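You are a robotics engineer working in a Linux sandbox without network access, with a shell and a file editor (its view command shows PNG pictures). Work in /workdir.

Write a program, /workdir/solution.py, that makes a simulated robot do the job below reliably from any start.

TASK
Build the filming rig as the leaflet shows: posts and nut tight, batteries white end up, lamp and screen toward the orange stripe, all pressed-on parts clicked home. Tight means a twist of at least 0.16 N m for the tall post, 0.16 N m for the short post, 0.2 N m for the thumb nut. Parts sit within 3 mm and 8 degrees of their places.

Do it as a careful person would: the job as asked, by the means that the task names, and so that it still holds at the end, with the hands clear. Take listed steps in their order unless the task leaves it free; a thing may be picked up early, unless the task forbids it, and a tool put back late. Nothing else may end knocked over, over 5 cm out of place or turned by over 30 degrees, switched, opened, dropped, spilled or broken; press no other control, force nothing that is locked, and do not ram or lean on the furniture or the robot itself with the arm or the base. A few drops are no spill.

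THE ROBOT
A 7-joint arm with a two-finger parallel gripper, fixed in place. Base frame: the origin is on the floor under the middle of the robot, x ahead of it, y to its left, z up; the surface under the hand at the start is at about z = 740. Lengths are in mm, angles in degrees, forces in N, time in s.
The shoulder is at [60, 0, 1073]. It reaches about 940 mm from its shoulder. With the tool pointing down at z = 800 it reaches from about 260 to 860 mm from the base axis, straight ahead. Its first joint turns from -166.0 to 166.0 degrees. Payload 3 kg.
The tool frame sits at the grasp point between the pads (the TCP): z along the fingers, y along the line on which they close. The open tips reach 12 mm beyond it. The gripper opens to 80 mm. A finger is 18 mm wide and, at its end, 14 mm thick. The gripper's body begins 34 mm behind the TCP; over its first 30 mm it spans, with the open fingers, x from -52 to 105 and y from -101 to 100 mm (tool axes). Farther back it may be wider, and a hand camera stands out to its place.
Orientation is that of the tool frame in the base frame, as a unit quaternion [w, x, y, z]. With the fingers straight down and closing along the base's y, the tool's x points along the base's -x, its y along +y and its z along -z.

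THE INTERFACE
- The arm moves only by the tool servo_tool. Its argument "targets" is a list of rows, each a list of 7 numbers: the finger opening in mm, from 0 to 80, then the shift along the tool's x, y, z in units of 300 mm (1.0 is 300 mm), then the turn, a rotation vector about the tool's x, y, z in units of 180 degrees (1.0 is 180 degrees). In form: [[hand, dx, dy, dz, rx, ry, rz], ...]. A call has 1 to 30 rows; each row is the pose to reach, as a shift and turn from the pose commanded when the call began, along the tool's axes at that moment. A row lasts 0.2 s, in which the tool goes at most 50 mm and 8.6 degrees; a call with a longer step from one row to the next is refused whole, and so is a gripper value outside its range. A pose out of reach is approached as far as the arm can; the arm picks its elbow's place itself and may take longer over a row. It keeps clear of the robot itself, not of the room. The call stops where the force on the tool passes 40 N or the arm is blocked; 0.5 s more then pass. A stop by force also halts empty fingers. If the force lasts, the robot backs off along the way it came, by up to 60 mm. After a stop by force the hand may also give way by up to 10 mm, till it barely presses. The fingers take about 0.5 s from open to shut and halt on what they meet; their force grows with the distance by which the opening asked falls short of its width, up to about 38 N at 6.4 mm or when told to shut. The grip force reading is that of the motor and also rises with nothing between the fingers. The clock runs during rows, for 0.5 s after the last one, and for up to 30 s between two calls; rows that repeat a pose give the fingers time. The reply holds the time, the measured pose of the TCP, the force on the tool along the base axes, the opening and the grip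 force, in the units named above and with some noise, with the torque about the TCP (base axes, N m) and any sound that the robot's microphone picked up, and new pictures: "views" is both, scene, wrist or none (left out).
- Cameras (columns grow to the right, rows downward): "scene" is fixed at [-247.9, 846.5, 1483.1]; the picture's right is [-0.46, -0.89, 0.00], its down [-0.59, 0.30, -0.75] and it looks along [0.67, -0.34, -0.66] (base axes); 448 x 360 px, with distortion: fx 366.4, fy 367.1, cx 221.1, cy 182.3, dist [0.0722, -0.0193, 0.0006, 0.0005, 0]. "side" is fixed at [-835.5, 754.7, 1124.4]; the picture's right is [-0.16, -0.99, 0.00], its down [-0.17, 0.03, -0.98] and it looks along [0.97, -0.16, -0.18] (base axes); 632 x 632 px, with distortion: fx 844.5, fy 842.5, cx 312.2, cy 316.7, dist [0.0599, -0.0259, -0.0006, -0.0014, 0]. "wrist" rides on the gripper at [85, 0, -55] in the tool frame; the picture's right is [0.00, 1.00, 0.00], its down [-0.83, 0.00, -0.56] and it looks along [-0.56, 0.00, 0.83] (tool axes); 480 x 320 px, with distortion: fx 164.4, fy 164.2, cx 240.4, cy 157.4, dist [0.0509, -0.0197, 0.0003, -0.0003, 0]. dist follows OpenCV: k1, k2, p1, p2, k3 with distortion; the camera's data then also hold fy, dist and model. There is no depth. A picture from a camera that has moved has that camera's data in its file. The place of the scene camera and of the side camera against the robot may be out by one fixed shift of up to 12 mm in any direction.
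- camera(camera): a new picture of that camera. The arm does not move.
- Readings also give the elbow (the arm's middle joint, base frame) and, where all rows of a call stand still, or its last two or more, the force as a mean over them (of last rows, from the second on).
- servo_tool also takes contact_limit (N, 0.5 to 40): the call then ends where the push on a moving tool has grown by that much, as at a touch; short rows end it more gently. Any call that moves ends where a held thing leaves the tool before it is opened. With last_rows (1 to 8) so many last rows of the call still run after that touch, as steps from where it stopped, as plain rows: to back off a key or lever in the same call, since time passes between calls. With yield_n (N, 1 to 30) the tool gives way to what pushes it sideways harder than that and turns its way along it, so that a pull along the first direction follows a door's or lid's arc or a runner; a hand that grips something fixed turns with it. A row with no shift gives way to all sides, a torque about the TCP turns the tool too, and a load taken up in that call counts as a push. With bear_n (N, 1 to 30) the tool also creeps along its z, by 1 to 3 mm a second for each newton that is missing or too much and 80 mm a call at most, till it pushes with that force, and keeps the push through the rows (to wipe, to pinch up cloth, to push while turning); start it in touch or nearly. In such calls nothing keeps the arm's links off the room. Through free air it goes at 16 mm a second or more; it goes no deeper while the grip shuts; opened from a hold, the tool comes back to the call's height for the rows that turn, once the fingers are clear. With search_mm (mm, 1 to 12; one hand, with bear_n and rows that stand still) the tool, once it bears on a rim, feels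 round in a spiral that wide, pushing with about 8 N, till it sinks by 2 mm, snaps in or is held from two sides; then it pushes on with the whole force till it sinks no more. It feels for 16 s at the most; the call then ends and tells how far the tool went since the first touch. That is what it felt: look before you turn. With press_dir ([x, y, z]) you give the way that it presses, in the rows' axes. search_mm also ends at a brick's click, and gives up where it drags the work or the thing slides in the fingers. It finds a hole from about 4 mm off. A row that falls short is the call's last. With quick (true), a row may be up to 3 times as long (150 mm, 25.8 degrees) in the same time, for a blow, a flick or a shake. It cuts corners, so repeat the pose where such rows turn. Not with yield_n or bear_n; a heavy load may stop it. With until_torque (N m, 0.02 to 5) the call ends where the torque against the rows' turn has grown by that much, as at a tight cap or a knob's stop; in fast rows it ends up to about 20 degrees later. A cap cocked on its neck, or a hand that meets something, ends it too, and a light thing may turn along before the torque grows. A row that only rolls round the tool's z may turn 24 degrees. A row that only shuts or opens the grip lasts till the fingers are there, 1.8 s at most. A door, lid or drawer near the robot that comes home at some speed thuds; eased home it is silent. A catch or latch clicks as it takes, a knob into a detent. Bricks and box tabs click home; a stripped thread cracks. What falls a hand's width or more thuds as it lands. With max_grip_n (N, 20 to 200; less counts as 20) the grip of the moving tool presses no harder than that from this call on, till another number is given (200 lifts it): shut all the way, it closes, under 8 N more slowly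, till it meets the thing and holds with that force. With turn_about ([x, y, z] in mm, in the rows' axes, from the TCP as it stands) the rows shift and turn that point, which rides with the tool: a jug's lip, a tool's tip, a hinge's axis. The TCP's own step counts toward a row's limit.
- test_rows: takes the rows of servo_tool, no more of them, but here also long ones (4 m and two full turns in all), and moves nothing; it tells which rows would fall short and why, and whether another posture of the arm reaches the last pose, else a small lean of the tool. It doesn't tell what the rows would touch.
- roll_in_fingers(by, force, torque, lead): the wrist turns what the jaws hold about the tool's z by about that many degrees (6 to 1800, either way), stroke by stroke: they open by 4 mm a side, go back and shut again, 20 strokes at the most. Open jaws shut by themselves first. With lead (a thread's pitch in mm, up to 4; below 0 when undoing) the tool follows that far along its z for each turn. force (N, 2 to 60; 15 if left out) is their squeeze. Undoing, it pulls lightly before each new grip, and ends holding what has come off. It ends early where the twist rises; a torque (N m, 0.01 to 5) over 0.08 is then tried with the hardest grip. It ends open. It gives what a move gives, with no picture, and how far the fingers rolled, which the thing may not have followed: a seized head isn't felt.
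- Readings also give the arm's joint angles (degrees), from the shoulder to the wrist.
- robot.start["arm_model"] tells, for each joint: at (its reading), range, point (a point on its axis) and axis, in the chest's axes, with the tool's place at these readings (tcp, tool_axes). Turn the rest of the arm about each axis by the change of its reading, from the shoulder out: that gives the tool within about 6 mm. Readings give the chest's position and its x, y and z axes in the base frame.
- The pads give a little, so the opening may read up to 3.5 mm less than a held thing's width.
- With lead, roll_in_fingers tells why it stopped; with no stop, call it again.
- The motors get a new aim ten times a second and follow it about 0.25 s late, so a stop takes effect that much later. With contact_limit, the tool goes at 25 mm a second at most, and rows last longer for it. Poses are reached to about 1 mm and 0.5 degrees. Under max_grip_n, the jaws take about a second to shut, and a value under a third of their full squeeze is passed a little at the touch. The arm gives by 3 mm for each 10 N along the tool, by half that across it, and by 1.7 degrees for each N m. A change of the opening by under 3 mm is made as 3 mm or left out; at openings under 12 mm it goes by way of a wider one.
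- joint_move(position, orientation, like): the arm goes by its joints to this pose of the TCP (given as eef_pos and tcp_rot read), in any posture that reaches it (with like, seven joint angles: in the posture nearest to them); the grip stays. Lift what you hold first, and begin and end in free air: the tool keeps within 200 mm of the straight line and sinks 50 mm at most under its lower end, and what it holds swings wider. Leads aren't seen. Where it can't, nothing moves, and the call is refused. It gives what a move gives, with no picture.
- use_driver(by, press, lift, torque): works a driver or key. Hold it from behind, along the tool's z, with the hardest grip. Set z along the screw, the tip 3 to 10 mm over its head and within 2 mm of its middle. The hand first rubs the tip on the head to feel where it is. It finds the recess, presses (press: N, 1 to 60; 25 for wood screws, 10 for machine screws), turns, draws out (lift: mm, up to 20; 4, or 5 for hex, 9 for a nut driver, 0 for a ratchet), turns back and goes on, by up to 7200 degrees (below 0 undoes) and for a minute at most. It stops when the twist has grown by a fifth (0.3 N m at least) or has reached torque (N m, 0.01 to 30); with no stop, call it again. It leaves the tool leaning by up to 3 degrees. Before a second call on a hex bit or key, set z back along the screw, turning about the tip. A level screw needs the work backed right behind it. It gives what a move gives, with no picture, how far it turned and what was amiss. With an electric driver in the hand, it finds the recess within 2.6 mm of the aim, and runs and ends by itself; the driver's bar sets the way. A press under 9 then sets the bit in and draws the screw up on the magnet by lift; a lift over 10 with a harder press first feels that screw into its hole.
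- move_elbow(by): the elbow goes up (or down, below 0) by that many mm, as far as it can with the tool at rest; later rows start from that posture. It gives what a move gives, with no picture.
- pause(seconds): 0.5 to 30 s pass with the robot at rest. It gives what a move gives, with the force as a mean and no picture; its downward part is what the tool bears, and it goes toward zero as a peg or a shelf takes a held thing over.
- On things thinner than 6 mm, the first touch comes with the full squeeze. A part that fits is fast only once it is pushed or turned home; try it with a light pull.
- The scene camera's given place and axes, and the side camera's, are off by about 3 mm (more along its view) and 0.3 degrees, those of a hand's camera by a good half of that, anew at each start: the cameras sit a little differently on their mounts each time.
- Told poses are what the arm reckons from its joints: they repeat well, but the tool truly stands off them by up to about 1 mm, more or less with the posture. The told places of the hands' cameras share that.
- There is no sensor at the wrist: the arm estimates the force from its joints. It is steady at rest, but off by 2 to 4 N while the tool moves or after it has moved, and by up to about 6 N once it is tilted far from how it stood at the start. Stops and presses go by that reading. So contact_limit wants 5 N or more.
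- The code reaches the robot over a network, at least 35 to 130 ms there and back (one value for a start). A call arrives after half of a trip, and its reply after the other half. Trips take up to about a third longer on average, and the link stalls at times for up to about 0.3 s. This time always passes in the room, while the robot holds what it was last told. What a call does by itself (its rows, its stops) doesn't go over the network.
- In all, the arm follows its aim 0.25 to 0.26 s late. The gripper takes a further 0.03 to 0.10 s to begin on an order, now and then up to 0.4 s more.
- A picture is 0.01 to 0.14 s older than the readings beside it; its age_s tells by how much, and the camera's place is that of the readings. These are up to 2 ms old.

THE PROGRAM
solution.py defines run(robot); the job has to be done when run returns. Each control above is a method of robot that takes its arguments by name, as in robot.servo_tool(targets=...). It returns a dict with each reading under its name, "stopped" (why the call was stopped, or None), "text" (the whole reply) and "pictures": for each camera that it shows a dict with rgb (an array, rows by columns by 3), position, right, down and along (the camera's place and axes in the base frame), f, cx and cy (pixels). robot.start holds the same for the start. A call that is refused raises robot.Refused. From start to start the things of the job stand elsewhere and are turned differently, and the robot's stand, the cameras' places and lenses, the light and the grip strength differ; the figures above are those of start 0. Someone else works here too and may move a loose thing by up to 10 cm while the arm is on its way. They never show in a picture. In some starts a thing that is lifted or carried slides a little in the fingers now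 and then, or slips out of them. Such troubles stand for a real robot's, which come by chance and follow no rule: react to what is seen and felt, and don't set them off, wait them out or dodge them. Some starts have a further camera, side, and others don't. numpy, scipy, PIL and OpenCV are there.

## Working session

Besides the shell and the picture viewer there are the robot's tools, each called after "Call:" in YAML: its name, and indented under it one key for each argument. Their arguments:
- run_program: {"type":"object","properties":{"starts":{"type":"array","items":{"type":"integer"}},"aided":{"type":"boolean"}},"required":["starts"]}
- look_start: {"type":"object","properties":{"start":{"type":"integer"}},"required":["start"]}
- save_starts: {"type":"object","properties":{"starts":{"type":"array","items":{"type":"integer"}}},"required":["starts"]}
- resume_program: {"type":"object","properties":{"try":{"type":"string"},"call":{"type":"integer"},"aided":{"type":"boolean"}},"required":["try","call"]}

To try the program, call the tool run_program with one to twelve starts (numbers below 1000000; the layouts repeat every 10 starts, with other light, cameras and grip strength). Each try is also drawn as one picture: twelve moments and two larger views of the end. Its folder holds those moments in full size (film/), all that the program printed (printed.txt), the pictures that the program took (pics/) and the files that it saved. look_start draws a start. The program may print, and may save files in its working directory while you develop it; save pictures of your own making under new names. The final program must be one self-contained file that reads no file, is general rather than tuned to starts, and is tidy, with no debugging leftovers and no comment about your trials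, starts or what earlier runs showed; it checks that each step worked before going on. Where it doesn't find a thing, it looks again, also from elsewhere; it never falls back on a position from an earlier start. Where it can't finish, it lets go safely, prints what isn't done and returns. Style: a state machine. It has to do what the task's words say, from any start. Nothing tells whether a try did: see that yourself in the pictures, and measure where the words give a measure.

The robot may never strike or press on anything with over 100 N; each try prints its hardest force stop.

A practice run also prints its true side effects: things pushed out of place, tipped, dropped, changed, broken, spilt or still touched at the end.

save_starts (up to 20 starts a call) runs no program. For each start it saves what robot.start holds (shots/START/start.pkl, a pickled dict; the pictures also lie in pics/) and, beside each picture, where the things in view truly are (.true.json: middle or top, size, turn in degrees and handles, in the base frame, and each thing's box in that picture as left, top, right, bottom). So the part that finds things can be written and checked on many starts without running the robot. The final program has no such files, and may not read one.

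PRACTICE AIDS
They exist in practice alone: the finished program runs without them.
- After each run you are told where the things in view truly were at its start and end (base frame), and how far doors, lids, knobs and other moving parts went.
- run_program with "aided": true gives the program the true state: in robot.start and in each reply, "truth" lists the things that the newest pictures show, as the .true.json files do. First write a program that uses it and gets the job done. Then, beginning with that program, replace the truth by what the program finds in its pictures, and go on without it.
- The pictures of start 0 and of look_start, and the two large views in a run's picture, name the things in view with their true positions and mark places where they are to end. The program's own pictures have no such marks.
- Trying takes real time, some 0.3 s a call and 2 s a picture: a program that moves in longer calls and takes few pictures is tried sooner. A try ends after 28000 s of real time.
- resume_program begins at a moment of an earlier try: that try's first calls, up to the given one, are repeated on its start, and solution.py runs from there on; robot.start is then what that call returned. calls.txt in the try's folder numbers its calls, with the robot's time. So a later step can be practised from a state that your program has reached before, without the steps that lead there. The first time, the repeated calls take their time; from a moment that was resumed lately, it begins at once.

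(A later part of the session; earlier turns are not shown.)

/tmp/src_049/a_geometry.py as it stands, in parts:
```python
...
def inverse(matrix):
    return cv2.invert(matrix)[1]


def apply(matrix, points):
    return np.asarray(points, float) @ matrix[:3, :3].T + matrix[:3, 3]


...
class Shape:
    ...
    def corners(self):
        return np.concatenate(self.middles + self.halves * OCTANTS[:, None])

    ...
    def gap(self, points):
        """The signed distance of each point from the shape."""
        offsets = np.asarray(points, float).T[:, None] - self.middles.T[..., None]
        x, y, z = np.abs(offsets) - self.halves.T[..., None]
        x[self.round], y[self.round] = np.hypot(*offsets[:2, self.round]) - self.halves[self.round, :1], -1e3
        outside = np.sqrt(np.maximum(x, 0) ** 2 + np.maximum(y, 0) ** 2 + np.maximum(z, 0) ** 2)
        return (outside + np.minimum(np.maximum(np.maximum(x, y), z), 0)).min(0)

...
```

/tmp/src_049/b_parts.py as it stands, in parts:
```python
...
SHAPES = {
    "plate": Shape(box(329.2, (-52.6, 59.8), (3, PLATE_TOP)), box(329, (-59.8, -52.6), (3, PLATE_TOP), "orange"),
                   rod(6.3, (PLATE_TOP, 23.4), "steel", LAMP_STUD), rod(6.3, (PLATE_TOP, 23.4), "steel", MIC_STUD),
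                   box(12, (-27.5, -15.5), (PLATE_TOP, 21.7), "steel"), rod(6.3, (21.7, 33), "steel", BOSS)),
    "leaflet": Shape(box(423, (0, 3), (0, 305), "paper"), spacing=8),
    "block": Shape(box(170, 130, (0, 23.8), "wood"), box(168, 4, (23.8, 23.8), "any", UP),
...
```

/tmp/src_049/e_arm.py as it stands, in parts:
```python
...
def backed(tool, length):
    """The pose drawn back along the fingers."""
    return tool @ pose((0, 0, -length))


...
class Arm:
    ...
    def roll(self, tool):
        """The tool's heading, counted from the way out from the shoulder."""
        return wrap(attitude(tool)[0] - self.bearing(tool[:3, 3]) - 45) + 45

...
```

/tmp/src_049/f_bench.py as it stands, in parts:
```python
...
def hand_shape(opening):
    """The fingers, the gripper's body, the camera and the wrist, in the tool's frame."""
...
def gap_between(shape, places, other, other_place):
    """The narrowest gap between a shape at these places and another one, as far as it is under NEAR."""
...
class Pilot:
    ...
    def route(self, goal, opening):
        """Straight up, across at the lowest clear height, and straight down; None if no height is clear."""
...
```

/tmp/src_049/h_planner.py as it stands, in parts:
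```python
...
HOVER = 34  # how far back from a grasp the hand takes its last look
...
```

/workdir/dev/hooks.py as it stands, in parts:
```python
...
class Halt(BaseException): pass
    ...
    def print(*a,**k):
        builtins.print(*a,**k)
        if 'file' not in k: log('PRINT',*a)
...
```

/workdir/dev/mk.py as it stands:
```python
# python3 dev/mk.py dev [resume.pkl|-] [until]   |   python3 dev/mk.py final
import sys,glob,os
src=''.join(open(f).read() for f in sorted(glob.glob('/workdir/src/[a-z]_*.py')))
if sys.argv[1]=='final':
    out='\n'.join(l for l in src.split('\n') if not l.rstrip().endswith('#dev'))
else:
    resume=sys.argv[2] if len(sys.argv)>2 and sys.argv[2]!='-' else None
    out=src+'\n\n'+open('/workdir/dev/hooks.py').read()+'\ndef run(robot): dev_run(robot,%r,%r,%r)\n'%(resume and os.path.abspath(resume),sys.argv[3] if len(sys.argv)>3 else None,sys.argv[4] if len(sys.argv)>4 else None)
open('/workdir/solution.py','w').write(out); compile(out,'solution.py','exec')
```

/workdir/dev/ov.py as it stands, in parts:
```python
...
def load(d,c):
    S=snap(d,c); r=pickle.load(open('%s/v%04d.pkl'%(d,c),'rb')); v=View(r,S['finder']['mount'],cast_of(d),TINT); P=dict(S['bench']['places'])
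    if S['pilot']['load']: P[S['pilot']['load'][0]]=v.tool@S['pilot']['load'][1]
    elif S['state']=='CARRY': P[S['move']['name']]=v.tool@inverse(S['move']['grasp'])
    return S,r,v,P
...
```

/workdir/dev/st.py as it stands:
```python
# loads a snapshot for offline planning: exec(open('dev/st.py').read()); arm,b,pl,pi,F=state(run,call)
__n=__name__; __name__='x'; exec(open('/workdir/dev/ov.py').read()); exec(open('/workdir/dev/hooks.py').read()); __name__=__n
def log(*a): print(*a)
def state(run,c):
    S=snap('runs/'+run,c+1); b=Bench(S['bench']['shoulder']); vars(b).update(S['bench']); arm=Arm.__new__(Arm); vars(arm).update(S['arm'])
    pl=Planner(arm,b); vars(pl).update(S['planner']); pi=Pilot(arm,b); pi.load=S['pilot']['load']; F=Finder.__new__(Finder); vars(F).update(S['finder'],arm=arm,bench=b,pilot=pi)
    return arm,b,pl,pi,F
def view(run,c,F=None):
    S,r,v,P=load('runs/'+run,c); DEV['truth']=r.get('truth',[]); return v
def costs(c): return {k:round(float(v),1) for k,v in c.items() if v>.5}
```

```bash
cd /workdir; cat src/e_arm.py src/f_bench.py
```

```text
# ---------------------------------------------------------------- the arm

UPPER_ARM, FOREARM, WRIST_OFFSET, WRIST_TO_TCP = 326.6, 392.8, 88.0, 207.0
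LEAD = 1.15  # how far the threads advance in a turn
ROLL_RANGE = (-106, 196)  # the heading, counted from the way out from the shoulder, that the last joint allows


class Trouble(Exception):
    """A step did not work."""


class OutOfReach(Trouble):
    """The arm could not take a pose."""


def attitude(tool):
    """Splits the tool's orientation into a heading and a swing (a level rotation vector) away from straight down."""
    axis = np.cross(-Z, tool[:3, 2])
    swing = unit(axis) * np.degrees(np.arctan2(np.linalg.norm(axis), -tool[2, 2]))
    return yaw_of(turn(swing, -1) @ tool[:3, :3] @ DOWN), swing


def line(start, goal, step=40.0, turn_step=8.0, count=None):
    """Poses on the straight way from start to goal."""
    spin = Rotation.from_matrix(goal[:3, :3] @ start[:3, :3].T).as_rotvec(degrees=True)
    count = count or max(1, int(np.ceil(max(distance(start, goal) / step, np.linalg.norm(spin) / turn_step))))
    return [pose(start[:3, 3] + (goal[:3, 3] - start[:3, 3]) * k / count, turn(spin, k / count) @ start[:3, :3])
            for k in range(1, count + 1)]


def backed(tool, length):
    """The pose drawn back along the fingers."""
    return tool @ pose((0, 0, -length))


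def raised(matrix, height):
    return shifted(matrix, Z * height)


class Arm:
    """Moves the robot by poses in the base frame and keeps its newest reading."""

    def __init__(self, robot):
        self.robot = robot
        self.reading = robot.start
        self.aim = self.tool
        self.opening = min(80.0, robot.start["width"])
        self.shoulder = np.array(robot.start["chest position"]) + np.array(robot.start["chest axes"])[0] * 60
        self.snaps = 0

    @property
    def tool(self):
        return tool_pose(self.reading)

    @property
    def width(self):
        return self.reading["width"]

    @property
    def force(self):
        return np.array(self.reading.get("mean force", self.reading["contact_force"]), float)

    def bearing(self, point):
        return angle_of(np.asarray(point)[:2] - self.shoulder[:2])

    def radius(self, point):
        return float(np.hypot(*(np.asarray(point)[:2] - self.shoulder[:2])))

    def spot(self, bearing, radius, height):
        """The point at this bearing and radius from the shoulder, and at this height over the floor."""
        return np.r_[(self.shoulder + direction(bearing) * radius)[:2], height]

    def roll(self, tool):
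        """The tool's heading, counted from the way out from the shoulder."""
        return wrap(attitude(tool)[0] - self.bearing(tool[:3, 3]) - 45) + 45

    def wrist(self, tool):
        """Where the forearm ends when the tool has this pose."""
        flange = tool[:3, 3] - WRIST_TO_TCP * tool[:3, 2]
        home = self.shoulder - flange
        return flange + WRIST_OFFSET * unit(home - (home @ tool[:3, 2]) * tool[:3, 2])

    def spare_reach(self, tool):
        """How much farther the arm could stretch at this pose; below zero if it cannot take it."""
        stretch = np.linalg.norm(self.wrist(tool) - self.shoulder)
        roll, sideways = self.roll(tool), abs(attitude(tool)[1] @ direction(self.bearing(tool[:3, 3])))
        spare_roll = min(roll - ROLL_RANGE[0], ROLL_RANGE[1] - roll) - max(sideways - 15, 0)
        return min(UPPER_ARM + FOREARM - stretch, stretch - 270, 3 * spare_roll)

    def spare_upright(self, point):
        """How much farther the arm could stretch with the hand pointing down at this point."""
        rise = point[2] + WRIST_TO_TCP - self.shoulder[2]
        return UPPER_ARM + FOREARM - np.hypot(self.radius(point) - WRIST_OFFSET, rise)

    def sweep(self, start, goal):
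        """Poses from start to goal, round the shoulder, that roll the way the last joint allows."""
        first, last = (np.r_[self.radius(t[:3, 3]), self.bearing(t[:3, 3]), t[2, 3], self.roll(t),
                             turn(Z, -self.bearing(t[:3, 3])) @ attitude(t)[1]] for t in (start, goal))
        change = last - first
        turning = (abs(change[1] + change[3]) + np.linalg.norm(change[4:])
                   + abs(change[1]) * np.radians(np.linalg.norm(last[4:])))
        count = max(1, int(np.ceil(max(distance(start, goal) / 35, turning / 7.5))))
        poses = []
        for k in range(1, count + 1):
            radius, bearing, height, roll, *swing = first + change * k / count
            position = self.spot(bearing, radius, height)
            poses.append(pose(position, turn(Z, bearing) @ turn(swing, 1) @ turn(Z, roll) @ DOWN))
        return poses

    def within_reach(self, tool):
        """The pose, drawn in toward the shoulder if the arm is too short for it."""
        excess = np.linalg.norm(self.wrist(tool) - self.shoulder) - (UPPER_ARM + FOREARM - 3)
        return shifted(tool, -direction(self.bearing(tool[:3, 3])) * max(1.1 * excess, 0))

    def call(self, name, **arguments):
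        """Uses one of the robot's controls; gives the reason if it was stopped."""
        self.reading = getattr(self.robot, name)(**arguments)
        self.reading.get("heard") and log("HEARD", self.reading["heard"])  #dev
        self.snaps += any(sound in str(self.reading.get("heard")) for sound in ("snap", "click"))
        return self.reading["stopped"]

    def follow(self, poses, opening=None, **options):
        """Goes through the poses; gives the reason if it was stopped."""
        if opening is not None:
            self.opening = float(np.clip(opening, 0, 80))
        steps = [step for start, goal in zip([self.aim, *poses], poses) for step in line(start, goal, 45, 8.3)]
        while steps:
            relative = [inverse(self.aim) @ step for step in steps[:30]]
            spins = Rotation.from_matrix([r[:3, :3] for r in relative]).as_rotvec() / np.pi
            count = next((k for k, spin in enumerate(spins) if np.linalg.norm(spin) > 0.9), len(spins))
            rows = [[self.opening, *(r[:3, 3] / 300).tolist(), *s.tolist()] for r, s in zip(relative[:count], spins)]
            stopped = self.call("servo_tool", targets=rows, **options)
            if not stopped and "out of reach" in self.reading["text"]:
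                stopped = "out of reach"
            if stopped or "bear_n" in options:
                self.aim = self.tool
                return stopped
            self.aim, steps = steps[count - 1], steps[count:]
        return None

    def fly(self, poses, opening=None):
        """Goes through free air, where the measured pose also corrects the reckoned aim."""
        stopped = self.follow([*poses, poses[-1]], opening)
        if stopped:
            raise (OutOfReach if stopped == "out of reach" else Trouble)("the arm was stopped on its way: " + stopped)
        self.aim = line(self.aim, self.tool, count=2)[0]

    def settle(self, goal):
        """Comes to a pose in free air as closely as the readings tell."""
        for _ in range(4):
            self.fly(line(self.aim, goal, 8))
            if distance(self.tool, goal) < 0.3:
                break

    def creep(self, goal, step=3.0):
        """Goes slowly to goal or until it meets something; gives the distance that is left."""
        for _ in range(4):
            before = self.tool
            stopped = self.follow(line(self.aim, goal, step), contact_limit=7)
            if not stopped or distance(before, self.tool) < 2:
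                break
        return distance(self.tool, goal)

    def hold(self, rows=1, opening=None, **options):
        """Keeps the pose for so many rows, while the fingers or the options act."""
        return self.follow([self.aim] * rows, opening, **options)

    def shut(self, force):
        self.hold(1, 0, max_grip_n=force)

    def search(self, width):
        """Bears down lightly and feels round for the way in."""
        self.hold(5, bear_n=8, search_mm=width, press_dir=(self.aim[:3, :3].T @ -Z).tolist())

    def wind(self, degrees, force, torque):
        """One stroke of screwing down, which leaves the fingers open; tells whether the twist rose to torque."""
        stopped = self.call("roll_in_fingers", by=float(degrees), force=force, torque=torque, lead=LEAD)
        self.aim, self.opening = self.tool, min(self.width, 80)
        if "hold nothing" in str(stopped):
            raise Trouble("there was nothing to screw down")
        return "twist" in str(stopped)


# ---------------------------------------------------------------- what is known of the bench

NEAR = 25.0  # gaps wider than this do not matter


@lru_cache(None)
def hand_shape(opening):
    """The fingers, the gripper's body, the camera and the wrist, in the tool's frame."""
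    half = opening / 2
    fingers = [box(width, sorted((side * half, side * (half + thickness))), height) for side in (1, -1)
               for width, thickness, height in ((18, 14, (-8, 12)), (20, 19, (-22, -8)), (21, 25, (-34, -22)))]
    body = box(42, 204, (-70, -34)), box(64, 204, (-110, -70)), box((-53, -20), 34, (-84, -44))
    camera = box((77, 109), 28, (-86, -48)), box((20, 56), 12, (-106, -79)), box((56, 78), 12, (-94, -70))
    wrist = rod(90, (-265, -108)), box((0, 72), (-72, 0), (-148, -108))
    return Shape(*fingers, *body, *camera, *wrist, spacing=200)


WRIST = Shape(box(125, 125, (-65, 100)), spacing=200)  # the room that the joints above the hand take up


def lowest(shape, place):
    return (shape.corners @ place[2, :3]).min() + place[2, 3]


def gap_between(shape, places, other, other_place):
    """The narrowest gap between a shape at these places and another one, as far as it is under NEAR."""
    between = np.linalg.inv(places) @ other_place
    middles = between[:, :3, :3] @ other.middle + between[:, :3, 3]
    between = between[shape.gap(middles) < other.radius + NEAR]
    gap = NEAR
    for solid, points, poses in ((other, shape.tips, np.linalg.inv(between)), (shape, other.cloud, between)):
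        x, y, z = inside = np.hstack(poses[:, :3, :3] @ points.T + poses[:, :3, 3:]) if len(poses) else np.zeros((3, 0))
        low, high = solid.low - gap, solid.high + gap
        near = (x > low[0]) & (x < high[0]) & (y > low[1]) & (y < high[1]) & (z > low[2]) & (z < high[2])
        gap = solid.gap(inside.T[near]).min(initial=gap)
    return gap


def depth_in(sides, points):
    """How far each point lies inside a convex outline, seen from above."""
    return -(points[:, :2] @ sides[:, :2].T + sides[:, 2]).max(1)


class Bench:
    """The table, the room round it, and the places of the things."""
    CELL, SPAN = 6, 200

    def __init__(self, shoulder):
        self.shoulder = shoulder
        self.table = TABLE_HEIGHT
        self.places = {}
        self.bases = dict.fromkeys(IN_BLOCK, "block")  # what each thing sits in or on, if not the table
        self.missing = {name: {name: np.eye(4)} for name in LOOSE}  # each with the poses of all that it carries
        self.missing["block"].update(IN_BLOCK)
        self.last_seen = {}  # for the missing parts that may have fallen
        self.bare = np.zeros((2 * self.SPAN, 2 * self.SPAN), np.uint8)  # the cells at which table has been seen
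        self.cells = (np.indices((*self.bare.shape, 1)).reshape(3, -1).T - (self.SPAN, self.SPAN, 0)) * self.CELL
        self.rim = self.walls = None  # the outlines of the table and of the room

    def note(self, view):
        """Marks where the picture shows bare table. The room is taken to hold that and the way to the shoulder."""
        bare = view.table_share(self.cells + Z * self.table).reshape(self.bare.shape) > 0.7
        self.bare |= cv2.morphologyEx(bare.astype(np.uint8), cv2.MORPH_OPEN, np.ones((3, 3)))
        count, labels, sizes, _ = cv2.connectedComponentsWithStats(self.bare)
        if count > 1:
            table = self.cells[labels.ravel() == 1 + sizes[1:, cv2.CC_STAT_AREA].argmax(), :2]
            corners = cv2.convexHull(np.float32(table))[:, 0]
            self.rim, self.walls = (ConvexHull(points).equations for points in (corners, [*corners, self.shoulder[:2]]))

    def is_bare(self, points):
        x, y = np.clip(np.rint(points[:, :2] / self.CELL).astype(int) + self.SPAN, 0, 2 * self.SPAN - 1).T
        return self.bare[x, y] > 0

    def is_open(self, points):
        """Which points lie over the part of the table that the job can be on: not behind the leaflet or far off."""
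        inside = (depth_in(self.rim, points) > 12) & (np.abs(np.hypot(*(points - self.shoulder)[:, :2].T) - 620) < 380)
        if "leaflet" in self.places:
            x, y, _ = apply(inverse(self.places["leaflet"]), points).T
            inside &= (y < 0) | (np.abs(x) > SHAPES["leaflet"].high[0] + 12)
        return inside

    def surface(self, points):
        """The points, moved up or down onto the table or onto what stands there."""
        sky = points.mean(0) + 1e5 * Z
        rays = np.c_[points[:, :2], np.full(len(points), self.table)] - sky
        shares = [shape.hits(apply(inverse(place), sky), rays @ place[:3, :3]).min(1)
                  for shape, place in self.others(["leaflet"])]
        return sky + rays * np.min([np.ones(len(points)), *shares], axis=0)[:, None]

    def hides(self, eye, point, ignore=()):
        """Whether anything stands between an eye and a point."""
        return any(shape.hides(apply(inverse(place), eye), apply(inverse(place), [point]))[0]
                   for shape, place in self.others(ignore))

    def stands(self, name):
        """Whether a thing stands upright on the table or sits in its base."""
        place = self.places[name]
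        return tilt_of(place) < 45 if name in self.bases else tilt_of(place) < 1 and place[2, 3] < self.table + 3

    def group(self, name):
        """The thing and all that it carries."""
        return [name, *(member for rider, base in self.bases.items() if base == name for member in self.group(rider))]

    def root(self, name):
        """The thing on the table that carries this one."""
        return self.root(self.bases[name]) if name in self.bases else name

    def things(self, names):
        return [(SHAPES[name], self.places[name]) for name in names]

    def others(self, names=()):
        return self.things(name for name in self.places if name not in names)

    def put(self, name, place, base=None):
        self.forget(name)
        self.places[name] = place
        if base:
            self.bases[name] = base

    def forget(self, name):
        self.places.pop(name, None)
        self.bases.pop(name, None)

    def lose(self, name):
        """Notes that a thing, with all that it carries, has been moved to an unknown place."""
        back = inverse(self.places[name])
        self.missing[name] = {member: back @ self.places.pop(member) for member in self.group(name)}

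    def mislay(self, name, spot):
        """Notes that a part lies in some unknown way near a spot."""
        self.forget(name)
        self.last_seen[name] = spot
        self.missing[name] = {name: np.eye(4)}

    def regain(self, name, place):
        self.last_seen.pop(name, None)
        self.places.update({member: place @ inside for member, inside in self.missing.pop(name).items()})

    def move(self, name, motion):
        for member in self.group(name):
            self.places[member] = motion @ self.places[member]

    def seat(self, name):
        return self.places[STEPS[name].base] @ pose(STEPS[name].seat)

    def seats(self, name):
        """The seat, and the seat turned round if the part fits either way."""
        return [self.seat(name) @ upright(yaw=yaw) for yaw in ((0, 180) if name in REVERSIBLE else (0,))]

    def holders(self, name):
        """The places in which other things can hold a part, each with that thing."""
        homes = {STEPS[name].base: pose(STEPS[name].seat), **({"block": IN_BLOCK[name]} if name in IN_BLOCK else {})}
        return [(base, self.places[base] @ home) for base, home in homes.items() if base in self.places]

    def gaps(self, shape, places, ignore=()):
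        """The narrowest gap that a shape at these places leaves to each thing near it, and to the walls."""
        gaps = {"wall": min(depth_in(self.walls, apply(place, shape.corners)).min() for place in places)}
        middles = np.array([apply(place, shape.middle) for place in places])
        for name, own_place in self.places.items():
            apart = np.linalg.norm(middles - apply(own_place, SHAPES[name].middle), axis=1).min()
            if name not in ignore and apart < shape.radius + SHAPES[name].radius + NEAR:
                gaps[name] = gap_between(shape, places, SHAPES[name], own_place)
        return gaps

    def touches(self, name, place, gap):
        return min(self.gaps(SHAPES[name], [place]).values()) < gap

    def hand_gaps(self, tools, opening, ignore=()):
        hand = hand_shape(round(opening))
        return {**self.gaps(hand, tools, ignore), "table": min(lowest(hand, tool) for tool in tools) - self.table}


# ---------------------------------------------------------------- moving about

CAMERA = np.array([85.0, 0, -55])  # the hand camera's place in the tool's frame
SIGHT = np.array([-0.5, 0, 0.866])  # a line of sight from it that passes clear of the fingers


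class Pilot:
    """Takes the hand, and what it holds, from place to place over the things on the bench."""
    MARGIN = 16

    def __init__(self, arm, bench):
        self.arm, self.bench = arm, bench
        self.load = None  # the name of the held part and its pose in the tool's frame

    def clearance(self, tools, opening):
        """The narrowest gap that the hand and its load leave to anything at these poses."""
        gaps = self.bench.hand_gaps(tools, opening)
        gaps["wall"] += self.MARGIN
        if self.load:
            name, held = self.load
            places = [tool @ held for tool in tools]
            gaps["load"] = min(self.bench.gaps(SHAPES[name], places).values())
            gaps["table"] = min(gaps["table"], *(lowest(SHAPES[name], place) - self.bench.table for place in places))
        wrists = [pose(self.arm.wrist(tool)) for tool in tools]
        gaps["wrist"] = min(self.bench.gaps(WRIST, wrists).values()) + self.MARGIN
        return min(gaps.values())

    def route(self, goal, opening):
        """Straight up, across at the lowest clear height, and straight down; None if no height is clear."""
        arm, start = self.arm, self.arm.aim
        for height in np.arange(min(start[2, 3], goal[2, 3]), self.bench.table + 420, 15):
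            first, last = (arm.within_reach(raised(tool, max(height - tool[2, 3], 0))) for tool in (start, goal))
            across = [arm.within_reach(tool) for tool in arm.sweep(first, last)]
            if all(self.clearance([tool], opening) >= self.MARGIN for tool in (first, *across)):
                return [*line(start, first, 30), first, *across, last, *line(last, goal, 20)]
        return None

    def travel(self, goal, opening=None):
        route = self.route(goal, max(opening or 0, self.arm.width))
        if not route:
            raise Trouble("no clear way was found")
        self.arm.fly(route, opening)

    def viewpoints(self, target, size, count, ignore=()):
        """Poses that show a thing of this size from different sides."""
        bearing, chosen = self.arm.bearing(target), {}
        options = itertools.product((0, 45, -45, 85, -85, 135, 180), (0, 18, 35), (1, 1.3, 1.7, 2.3))
        for roll, lean, scale in sorted(options, key=lambda o: abs(o[0]) / 150 + o[1] / 40 + o[2]):
            tool = tool_at(target, bearing + roll, lean) @ pose(-CAMERA - SIGHT * scale * max(125, 1.2 * size))
            if (all(abs(roll - taken) > 40 for taken in chosen) and self.arm.spare_reach(tool) > 8
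                    and not self.bench.hides(apply(tool, CAMERA), target, ignore)
                    and self.clearance([tool], 80) >= self.MARGIN):
                chosen[roll] = tool
                if len(chosen) == count:
                    break
        return sorted(chosen.values(), key=lambda tool: abs(self.arm.roll(tool) - self.arm.roll(self.arm.aim)))
```

```bash
cd /workdir; export OMP_NUM_THREADS=1; ls runs/048_start144 | grep -E "^(v|s)00(4[4-9]|5|6|7[0-5])"; python3 - <<'E'
import pickle,glob
for f in sorted(glob.glob('/workdir/runs/048_start144/v00[4-7]*.pkl')):
    r=pickle.load(open(f,'rb')); T={t['name']:t for t in r.get('truth',[])}
    print(f[-9:],r['time'],r['eef_pos'],[ (n,T[n]['centre'],T[n]['yaw']) for n in ('video lamp','battery cover','tall post') if n in T])
print(r['chest position'],r['chest axes'])
E
```

```text
s0046_APPROACH.pkl
s0046_PLAN.pkl
s0049_GRIP.pkl
s0055_CARRY.pkl
s0057_SET_DOWN.pkl
s0066_APPROACH.pkl
s0066_PLAN.pkl
s0068_GRIP.pkl
s0074_CARRY.pkl
v0044.pkl
v0046.pkl
v0049.pkl
v0058.pkl
v0068.pkl
v0040.pkl 74.7 [438.5, 559.4, 905.0] [('video lamp', [353.0, 835.0, 777.0], -21.0), ('battery cover', [353.0, 725.0, 749.0], -39.0), ('tall post', [426.0, 786.0, 776.0], 131.0)]
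v0042.pkl 79.0 [443.2, 595.8, 929.8] [('video lamp', [353.0, 835.0, 777.0], -21.0), ('battery cover', [353.0, 725.0, 749.0], -39.0), ('tall post', [426.0, 786.0, 776.0], 131.0)]
v0044.pkl 82.7 [497.9, 536.8, 920.0] [('video lamp', [353.0, 835.0, 777.0], -21.0), ('battery cover', [353.0, 725.0, 749.0], -39.0), ('tall post', [426.0, 786.0, 776.0], 131.0)]
v0046.pkl 86.7 [516.9, 559.7, 949.7] [('video lamp', [353.0, 835.0, 777.0], -21.0), ('battery cover', [353.0, 725.0, 749.0], -39.0), ('tall post', [426.0, 786.0, 776.0], 131.0)]
v0049.pkl 123.4 [353.2, 725.7, 791.6] [('video lamp', [353.0, 835.0, 777.0], -21.0), ('battery cover', [353.0, 725.0, 749.0], -39.0), ('tall post', [426.0, 786.0, 776.0], 131.0)]
v0058.pkl 136.0 [252.5, 630.6, 778.1] [('video lamp', [353.0, 835.0, 777.0], -21.0), ('battery cover', [253.0, 631.0, 770.0], -34.0), ('tall post', [426.0, 786.0, 776.0], 131.0)]
v0068.pkl 151.2 [425.2, 770.6, 816.8] [('video lamp', [361.0, 915.0, 777.0], -15.0), ('battery cover', [254.0, 632.0, 749.0], -34.0), ('tall post', [426.0, 786.0, 776.0], 131.0)]
v0077.pkl 163.7 [432.9, 672.0, 830.3] [('video lamp', [361.0, 915.0, 777.0], -15.0), ('battery cover', [254.0, 632.0, 749.0], -34.0), ('tall post', [432.0, 670.0, 820.0], 107.0)]
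[0.0, 0.1, 1073.0] [[1.0, 0.0, 0.0], [0.0, 1.0, 0.0], [0.0, 0.0, 1.0]]
```

```bash
cd /workdir; export OMP_NUM_THREADS=1; python3 - <<'E'
exec(open('dev/st.py').read())
import pickle
arm,b,pl,pi,F=state('048_start144',66)
S=pickle.load(open('runs/048_start144/s0066_APPROACH.pkl','rb')); m=S['move']
goal=backed(b.places['tall post']@m['grasp'],HOVER)
print(arm.aim[:3,3],goal[:3,3],arm.roll(arm.aim),arm.roll(goal))
R=pi.route(goal,40)
for t in R:
    g=gap_between(hand_shape(40),[t],SHAPES['lamp'],b.places['lamp'])
    pts=apply(t,hand_shape(40).cloud); d=SHAPES['lamp'].gap(apply(inverse(b.places['lamp']),hand_shape(40).corners@t[:3,:3].T+t[:3,3])).min()
    print(t[:3,3].round(),round(arm.roll(t)),round(g,1),round(d,1))
E
sed -n 60,72p runs/048_start144/calls.txt
```

```text
[253.05231413 631.37397413 792.49982984] [425.94123407 770.33620765 816.83613213] -16.378602138387166 25.408491473473788
[253. 631. 815.] -16 25.0 153.6
[253. 631. 837.] -16 25.0 161.5
[253. 631. 837.] -16 25.0 161.5
[268. 647. 837.] -12 25.0 147.7
[284. 662. 837.] -8 25.0 135.5
[300. 677. 837.] -4 25.0 121.2
[317. 691. 837.] 0 25.0 108.6
[334. 705. 837.] 5 25.0 92.1
[351. 719. 837.] 9 25.0 73.3
[369. 732. 837.] 13 25.0 58.4
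[388. 745. 837.] 17 25.0 43.4
[407. 758. 837.] 21 25.0 30.7
[426. 770. 837.] 25 23.4 23.4
[426. 770. 837.] 25 23.4 23.4
[426. 770. 827.] 25 17.8 17.8
[426. 770. 817.] 25 16.8 16.8
60 138.3 s servo_tool
61 139.3 s servo_tool
62 140.3 s servo_tool
63 143.4 s servo_tool
64 144.2 s servo_tool
65 145.2 s servo_tool
66 146.8 s servo_tool
67 151.2 s servo_tool
68 151.3 s camera
69 152.5 s servo_tool
70 153.5 s servo_tool
71 154.5 s servo_tool
72 155.6 s servo_tool
```

```bash
cd /workdir; sed -n 84,125p runs/049_start205/calls.txt | cut -c1-160 | paste - - - ; ls runs/049_start205/pics | sed -n 50,90p | paste - - - - - -; cat runs/049_start205/printed.txt; cat dev/crop.py
```

```text
84 171.4 s servo_tool	85 171.5 s camera	86 172.7 s servo_tool
87 173.7 s servo_tool	88 175.2 s servo_tool	89 176.5 s servo_tool
90 182.8 s servo_tool	91 183.5 s servo_tool	92 184.5 s servo_tool
93 189.1 s servo_tool	94 196.9 s roll_in_fingers	95 201.9 s servo_tool
96 209.4 s roll_in_fingers	97 214.4 s servo_tool	98 221.9 s roll_in_fingers
99 226.9 s servo_tool	100 234.4 s roll_in_fingers	101 239.4 s servo_tool
102 246.9 s roll_in_fingers	103 251.9 s servo_tool	104 259.4 s roll_in_fingers
105 264.4 s servo_tool	106 271.9 s roll_in_fingers	107 276.9 s servo_tool
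108 288.2 s roll_in_fingers	109 289.8 s servo_tool	110 301.8 s roll_in_fingers
111 303.1 s servo_tool	112 315.0 s roll_in_fingers	113 316.2 s servo_tool
114 327.8 s roll_in_fingers	115 328.6 s servo_tool	116 330.2 s servo_tool
117 334.1 s servo_tool	118 334.2 s camera	119 337.3 s servo_tool
120 337.4 s camera	121 343.7 s servo_tool	122 343.8 s camera
123 344.9 s servo_tool	124 345.9 s servo_tool	125 346.9 s servo_tool
055_wrist.png	057_wrist.json	057_wrist.png	060_wrist.json	060_wrist.png	074_wrist.json
074_wrist.png	076_wrist.json	076_wrist.png	079_wrist.json	079_wrist.png	089_wrist.json
089_wrist.png	103_wrist.json	103_wrist.png	146_wrist.json	146_wrist.png	148_wrist.json
148_wrist.png	150_wrist.json	150_wrist.png	160_wrist.json	160_wrist.png	198_wrist.json
198_wrist.png	200_wrist.json	200_wrist.png	203_wrist.json	203_wrist.png	212_wrist.json
212_wrist.png	219_wrist.json	219_wrist.png	222_wrist.json	222_wrist.png	224_wrist.json
224_wrist.png	231_wrist.json	231_wrist.png	324_wrist.json	324_wrist.png	
tall post, insert: the tall post did not go in
The rig is built.
# raw crops round the truth of a part: python3 dev/crop.py name run:call[,call] ...
exec(open('/workdir/dev/st.py').read())
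n=sys.argv[1]; rows=[]
for a in sys.argv[2:]:
    run,cs=a.split(':'); ims=[]
    for c in [k for k in (int(f[-8:-4]) for f in sorted(glob.glob('runs/'+run+'/v*.pkl'))) if k<=int(cs)][-4:]:
        S,r,v,P=load('runs/'+run,c); t=[t for t in r['truth'] if NAMES.get(t['name'],t['name'])==n.replace('left ','').replace('right ','')]
        m=np.array(t[0]['centre']) if t else apply(P[n],SHAPES[n].middle); s=float(os.environ.get("S",2.5)); w=int(os.environ.get('W',75))
        u=v.project(m[None])[0][0]; x,y=int(np.clip(u[0]-w,0,480-2*w)*s),int(np.clip(u[1]-w,0,320-2*w)*s)
        ims.append(cv2.resize(np.asarray(r["pictures"]["wrist"]["rgb"])[...,::-1].astype("uint8"),None,fx=s,fy=s,interpolation=cv2.INTER_CUBIC)[y:y+int(2*w*s),x:x+int(2*w*s)])
    rows.append(np.hstack(ims))
cv2.imwrite('pics/a.png',np.vstack(rows))
```

```bash
cd /workdir; cat src/g_finder.py
```

```text
# ---------------------------------------------------------------- finding things

CONVINCING, FAINT = 0.23, 0.13  # the evidence needed for a thing at a new place, and at its known place
YAW_STEPS = {"plate": 4, "leaflet": 6, "block": 10, "lamp": 10, "cradle": 10}


class Finder:
    """Keeps the bench's places true with the cameras."""

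    def __init__(self, arm, bench, pilot):
        self.arm, self.bench, self.pilot = arm, bench, pilot
        self.mount = np.eye(4)
        self.needed = dict.fromkeys(STEPS, CONVINCING)  # for a fallen part; less after each search in vain
        self.cast = colour_cast(arm.reading["pictures"]["wrist"]["rgb"])
        scene = View(arm.reading, self.mount, colour_cast(arm.reading["pictures"]["scene"]["rgb"]), camera="scene")
        self.tint = scene.tint
        bench.note(scene)
        self.bearing = self._bearing_of_job(scene)

    def _bearing_of_job(self, scene):
        """The way from the shoulder to the orange and wooden things that the fixed camera sees."""
        cells = self.bench.cells + Z * (self.bench.table + 10)
        pixels, visible = scene.project(cells)
        visible &= (depth_in(self.bench.rim, cells) > 0) & (np.linalg.norm(cells - self.arm.shoulder, axis=1) < 1050)
        weights = scene.at(scene.colours["orange"], pixels[visible]) + 1e-4
        return self.arm.bearing(np.average(cells[visible], axis=0, weights=weights))

    def look(self):
        reading = {**self.arm.reading, **self.arm.robot.camera(camera="wrist")}
        view = View(reading, self.mount, self.cast, self.tint)
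        saw(reading, view)  #dev
        if not self.pilot.load:
            self.bench.note(view)
        return view

    def look_from(self, tools):
        views = []
        for tool in tools:
            if self.pilot.route(tool, 80):
                with contextlib.suppress(OutOfReach):
                    self.pilot.travel(tool, 80)
                views.append(self.look())
        return views

    def stations(self, radius, height, sides, roll=0):
        """Poses on an arc round the shoulder, as far as they are free."""
        return self.free(tool_at(self.arm.spot(bearing, radius, self.bench.table + height), bearing + roll)
                         for bearing in self.bearing + np.array(sides))

    def free(self, tools):
        return [tool for tool in tools if self.pilot.clearance([tool], 80) > 20]

    def overview(self, turned=0):
        return (self.look_from(self.stations(400, 340, (turned - 20, turned, turned + 20)))
                + self.look_from(self.stations(520, 340, (turned - 12, turned + 12)))
                + self.look_from(self.stations(560, 250, np.arange(30, -31, -15) + turned)))

    def far_views(self, turned=0):
        return (self.look_from(self.stations(750, 250, np.array((-30, -15, 0, 15)) + turned, 80))
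                + self.look_from(self.stations(750, 250, np.array((15, 30)) + turned, -80)))

    def survey(self):
        """Finds all things, and the camera's true mount from how the pictures agree on them."""
        views = [self.look()]
        for tool in self.stations(520, 340, (0, -10, 10, -20, 20))[:1]:
            self.arm.fly(self.arm.sweep(self.arm.aim, tool))
        for turned in (0, 40, -40):
            views = views[-10:] + self.overview(turned)
            self.search(("plate", "leaflet"), views)
            if "plate" in self.bench.places and "leaflet" in self.bench.places:
                break
        else:
            raise Trouble("the plate and the leaflet were not found")
        plate = self.bench.places["plate"]
        self.bearing = self.arm.bearing(plate[:3, 3])
        views += self.far_views()
        round_plate = [tool_at(apply(plate, spot), self.bearing + roll, lean) for spot, roll, lean in (
            ((70, -40, 190), -70, 10), ((60, -60, 165), 0, 15), ((-60, -70, 165), -20, 25), ((-80, -40, 190), 40, 0),
            ((0, -50, 180), 95, 10), ((0, -20, 210), 165, 0))]
        close = self.look_from(map(self.arm.within_reach, self.free(round_plate)))
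        self.calibrate(["plate"], close, views)
        self.search(LOOSE, views + close)
        self.calibrate([name for name in LOOSE if name in self.bench.places and name != "leaflet"], views + close)

    def calibrate(self, names, views, others=()):
        """Corrects the camera's mount and the table's height by these things; the other views get the mount too."""
        before = self.bench.places[names[0]][2, 3]
        self.mount, places = calibrate(views, self.bench.things(names), self.bench.others(names))
        rise = places[0][2, 3] - before
        self.bench.table += rise
        for name in [name for name in self.bench.places if name not in self.bench.bases]:
            motion = places[names.index(name)] @ inverse(self.bench.places[name]) if name in names else pose(Z * rise)
            self.bench.move(name, motion)
        for view in others:
            view.mount = self.mount
        log("mount", self.mount[:3, 3].round(2), "table %.2f" % self.bench.table)  #dev

    def search(self, names, views, middle=None, radius=620):
        """Searches the pictures for those of the things that are missing, within radius of middle."""
        bench = self.bench
        if middle is None:
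            middle = self.arm.shoulder + direction(self.bearing) * 680
        views = [view.knowing(bench.others()) for view in views]
        volume = Volume(views, bench.others(["leaflet"]), middle - radius, middle + radius, bench.table,
                        lambda cells: bench.is_open(cells) & (np.hypot(*(cells - middle)[:, :2].T) < radius))
        for name in [name for name in names if name in bench.missing]:
            yaws = [0] if name in ROUND else range(0, 360, YAW_STEPS.get(name, 15))
            places = volume.likely_places(SHAPES[name], LEANING if name == "leaflet" else np.eye(4), yaws)
            places = (place for place in itertools.islice(places, 150) if self.has_room(name, place, 12))
            judged = []
            while len(judged) in (0, 12, 24) and all(evidence < 1.7 * CONVINCING for evidence, _ in judged):
                judged += [self.judge(name, place, views) for place in itertools.islice(places, 12)] or [(0, np.eye(4))]
            evidence, place = max(judged, key=lambda pair: pair[0])
            if 0 < evidence < 2 * CONVINCING:
                nudged = [self.judge(name, shifted(place, 5 * direction(side)), views) for side in range(0, 360, 90)]
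                evidence, place = max([(evidence, place), *nudged], key=lambda pair: pair[0])
            log("search", name, "%.2f:" % evidence + " ".join("%.2f" % e for e, _ in judged), off(name, place))  #dev
            if evidence > CONVINCING:
                bench.regain(name, place)

    def judge(self, name, place, views, tipping=0):
        """Fits a missing thing near place; gives the evidence for it and the fitted place."""
        things = [(SHAPES[member], place @ inside) for member, inside in self.bench.missing[name].items()]
        views = sorted(views, key=lambda view: distance(view.camera, place))[:6]
        freedom = (15, 15, tipping / 2, tipping, tipping, 0 if name in ROUND and abs(place[2, 2]) > 0.9 else 15)
        pivot = pose(apply(place, SHAPES[name].middle))
        fit = fit_things(things, views, pivot, freedom, self.bench.others(), (7, 5, 3, 2, 1.5))
        return fit.evidence * self.has_room(name, fit.motion @ place, 4), fit.motion @ place

    def best_lie(self, name, views, middle, radius):
        """The evidence, place and base of the pose near middle that best explains the pictures of a fallen part."""
        bench, shape = self.bench, SHAPES[name]
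        if len(views) < 2:
            return 0, np.eye(4), None
        views = [view.knowing(bench.others()) for view in views]
        offsets = np.array(list(itertools.product(np.arange(-radius, radius + 1, 4.5), repeat=2)))
        spots = bench.surface(middle + np.c_[offsets, np.zeros(len(offsets))][np.hypot(*offsets.T) <= radius])
        spots = spots[bench.is_open(spots)]
        found = [(0, np.eye(4), None)]
        for rest, tipping in itertools.product(rests(name), (0, 10)):
            top = apply(rest, shape.middles[0])[2] + np.abs(rest[2, :3]) @ shape.halves[0]
            taken = spots[sum(view.table_share(spots + top * Z) > 0.7 for view in views) < len(views) - 1]
            lies = [upright(yaw=yaw) @ lie for lie in (leanings(name, rest) if tipping else [rest])
                    for yaw in ((0,) if name in ROUND and abs(lie[2, 2]) > 0.99 else range(0, 360, 12))]
            places = itertools.islice(likely_lies(shape, lies, taken, views), 40) if len(taken) else ()
            places = (place for place in places
                      if self.has_room(name, place, 8) and (not tipping or bench.touches(name, place, 10)))
            for evidence, place in (self.judge(name, place, views, tipping) for place in itertools.islice(places, 4)):
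                found.append((evidence * (1 if not tipping else 0.95 * bench.touches(name, place, 3)), place, None))
        for base, home in bench.holders(name):
            if np.hypot(*(home[:3, 3] - middle)[:2]) < radius + 30:
                fit = self.fit_in_holder(name, home, base, views, bench.others(), 30)
                found.append((1.1 * fit.evidence, fit.motion @ home, base))
        found = [(evidence * np.mean([view.isolation(shape, place) for view in views]), place, base)
                 for evidence, place, base in found]
        log("lie", name, len(spots), "(%d %d r%d)" % (*middle[:2], radius), " ".join("%.2f" % e for e, _, _ in found[1:]), lie_off(name, *max(found, key=lambda option: option[0])))  #dev
        return max(found, key=lambda option: option[0])

    def examine(self, name, place, earlier=0):
        """Finds from near by just how a part lies that is about at place; tells whether it is there.

        earlier is the evidence that other pictures have given for that place.
        """
        bench, shape = self.bench, SHAPES[name]
        for _ in range(3):
            middle = apply(place, shape.middle)
            bench.put(name, place)
            views = self.look_from(self.pilot.viewpoints(middle, shape.radius + 70, 4, [name]))
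            bench.mislay(name, middle)
            evidence, place, base = self.best_lie(name, views, middle, 25 + shape.radius / 2)
            if evidence > FAINT and np.linalg.norm(apply(place, shape.middle) - middle) < 5:
                evidence = max(evidence, (evidence + earlier) / 2)
            if evidence < FAINT or np.linalg.norm(apply(place, shape.middle) - middle) < 20:
                break
        if evidence > self.needed[name]:
            bench.regain(name, place)
            bench.put(name, place, base)
        return name in bench.places

    def seek(self, name, start):
        """Goes over the table, outward from start, until it finds a part that may lie in any way."""
        bench = self.bench
        tiles = start + np.array([(x + y % 2 / 2, y * 0.87, 0) for x in range(-6, 7) for y in range(-6, 7)]) * 210
        tiles = [tile for tile in tiles if bench.is_open(tile + 50 * np.array([X, -X, Y, -Y])).any()]
        for tile in sorted(tiles, key=lambda tile: np.linalg.norm(tile - start))[:14]:
            views = self.look_from(self.pilot.viewpoints(bench.surface(tile[None])[0] + 20 * Z, 190, 4))
            evidence, place, _ = self.best_lie(name, views, tile, 135)
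            if evidence > FAINT and self.examine(name, place, evidence):
                return
        self.needed[name] = max(self.needed[name] - 0.04, FAINT)
        bench.mislay(name, start + np.r_[np.random.default_rng().uniform(-60, 60, 2), 0])

    def has_room(self, name, place, overlap):
        """Whether the thing could stand there, given how far it may seem to overlap with others."""
        points = apply(place, SHAPES[name].cloud[::3])
        return points[:, 2].min() > self.bench.table - overlap and all(
            shape.gap(apply(inverse(other), points)).min() > -min(overlap, 0.7 * shape.halves.min(1).max())
            for shape, other in self.bench.others(["leaflet"]) if shape.radius > 0.55 * SHAPES[name].radius)

    @staticmethod
    def fit_in_holder(name, place, base, views, blockers, play=0):
        """Fits a part that may stick above its seat, or lean, wedge and slide by play in its slot in the block."""
        if name not in IN_SLOTS or base != "block":
            return best_fit([(SHAPES[name], place)], views, place, (1.5, 1.5, 4, 2, 2, 0 if name in ROUND else 3),
                            blockers, [(0, 0, z, 0, 0, 0) for z in (0, 6, 12)])
        slides = range(-play, play + 1, 6)
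        fits = [best_fit([(SHAPES[name], place)], views, place, freedom, blockers,
                         [(x, 0, z, tilt, 0, 0) for x in slides for tilt in tilts])
                for z, tilts, freedom in ((0, (0, -2, 2, -4, 4, -6, 6), (3, 0.5, 0, 1, 0, 0.5)),
                                          (13, (-26, -18, 18, 26), (3, 2, 2, 4, 2, 1)))[:2 if play > 20 else 1]]
        return max(fits, key=lambda fit: fit.evidence)

    def refit(self, name, views, slack=5.0):
        """Corrects the place of a thing and of all that it carries; tells whether the pictures show it there."""
        bench, group, place = self.bench, self.bench.group(name), self.bench.places[name]
        blockers = bench.others(group)
        if self.pilot.load:
            blockers.append((SHAPES[self.pilot.load[0]], views[-1].tool @ self.pilot.load[1]))
        if name in IN_SLOTS and name in bench.bases:
            fit = self.fit_in_holder(name, place, bench.bases[name], views, blockers, 6 * int(slack // 6))
        else:
            freedom = (slack, slack, 0, 0, 0, 0 if name in ROUND and abs(place[2, 2]) > 0.9 else slack)
            starts = [UNMOVED, (0, 0, 0, 0, 0, 180)] if name == "clamp" and bench.stands(name) else [UNMOVED]
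            fit = max((best_fit(bench.things(group), views, upright(*place[:3, 3]), freedom, blockers, starts, reaches)
                       for reaches in ((2, 2, 1.5), (4, 3, 2, 1.5), (8, 5, 3, 2, 1.5))[:3 if slack > 4 else 2]),
                      key=lambda fit: fit.evidence)
        log("refit", name, told(fit, bench.places[name]), off(name, fit.motion @ bench.places[name]))  #dev
        if fit.evidence > FAINT:
            bench.move(name, fit.motion)
        return fit.evidence > FAINT

    def views_of(self, name):
        """Pictures of a thing's upper part from two sides."""
        shape, place = SHAPES[name], self.bench.places[name]
        target = apply(place, (*shape.middle[:2], 0.8 * shape.high[2]))
        return self.look_from(self.pilot.viewpoints(target, shape.radius, 2, self.bench.group(name)))

    def locate(self, name):
        """Looks at a thing on the table from two sides, and farther round if it is not where it was."""
        views, last = self.views_of(name), self.bench.places[name][:3, 3]
        if not self.refit(name, views):
            self.bench.lose(name)
            views += self.look_from(self.pilot.viewpoints(last + 30 * Z, 200, 3))
            self.search([name], views, last, 170 + SHAPES[name].radius)
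        if name in self.bench.missing and name in STEPS:
            self.bench.mislay(name, last)

    def hunt(self):
        """Looks for what is missing: near where it was last seen, then over the whole table."""
        bench, turned = self.bench, np.random.default_rng().uniform(-8, 8)
        for name, spot in list(bench.last_seen.items()):
            self.seek(name, spot)
        if bench.missing:
            self.search(LOOSE, self.overview(turned) + self.far_views(turned))
        for name in [name for name in bench.missing if name in STEPS and name not in bench.last_seen]:
            self.seek(name, self.arm.shoulder + direction(self.bearing) * 680)

    def vanished(self, view):
        """The things on the table at whose places the picture shows bare table."""
        bench, gone = self.bench, []
        for name in [name for name in bench.places if name not in bench.bases and name != "leaflet"]:
            group, place = bench.group(name), bench.places[name]
            if distance(place, view.camera) < 400 and view.project(place[None, :3, 3], border=15)[1][0]:
                bare = colour_match(bench.things(group), [view], bench.others(group), "table")
                bare > 0.3 and log("bare", name, "%.2f" % bare, off(name, bench.places[name]))  #dev
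                gone += [name] if bare > 0.6 else []
        return gone

    def follow_slide(self, view):
        """Corrects the held part's pose if the picture shows that it has slid in the fingers."""
        name, held = self.pilot.load
        shape, place, down = SHAPES[name], view.tool @ held, -view.tool[2, :3] * (1, 0, 1)
        fit = best_fit([(shape, place)], [view], view.tool, (1, 0.7, 2, 0.3, 0.5, 0.3), (),
                       [(*down * drop, 0, 0, 0) for drop in range(0, 25, 2)])
        unmoved = best_fit([(shape, place)], [view], view.tool, (1, 0.7, 0.5, 0.3, 0.5, 0.3), (), [UNMOVED])
        log("held", name, told(fit, place, view.tool), "s0 %.2f c0 %.2f" % (unmoved.support, unmoved.colour), "w%.1f" % self.arm.width, off(name, place), off(name, fit.motion @ place))  #dev
        clearer = fit.seen > 35 and fit.support > max(0.33, unmoved.support + 0.17)
        if clearer and distance(fit.motion @ place, place) > 1.5:
            log("SLID", name, off(name, fit.motion @ place))  #dev
            self.pilot.load = name, inverse(view.tool) @ fit.motion @ place
```

```bash
cd /workdir; export OMP_NUM_THREADS=1 OPENBLAS_NUM_THREADS=1; python3 dev/mk.py dev
```

```text
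(no output)
```

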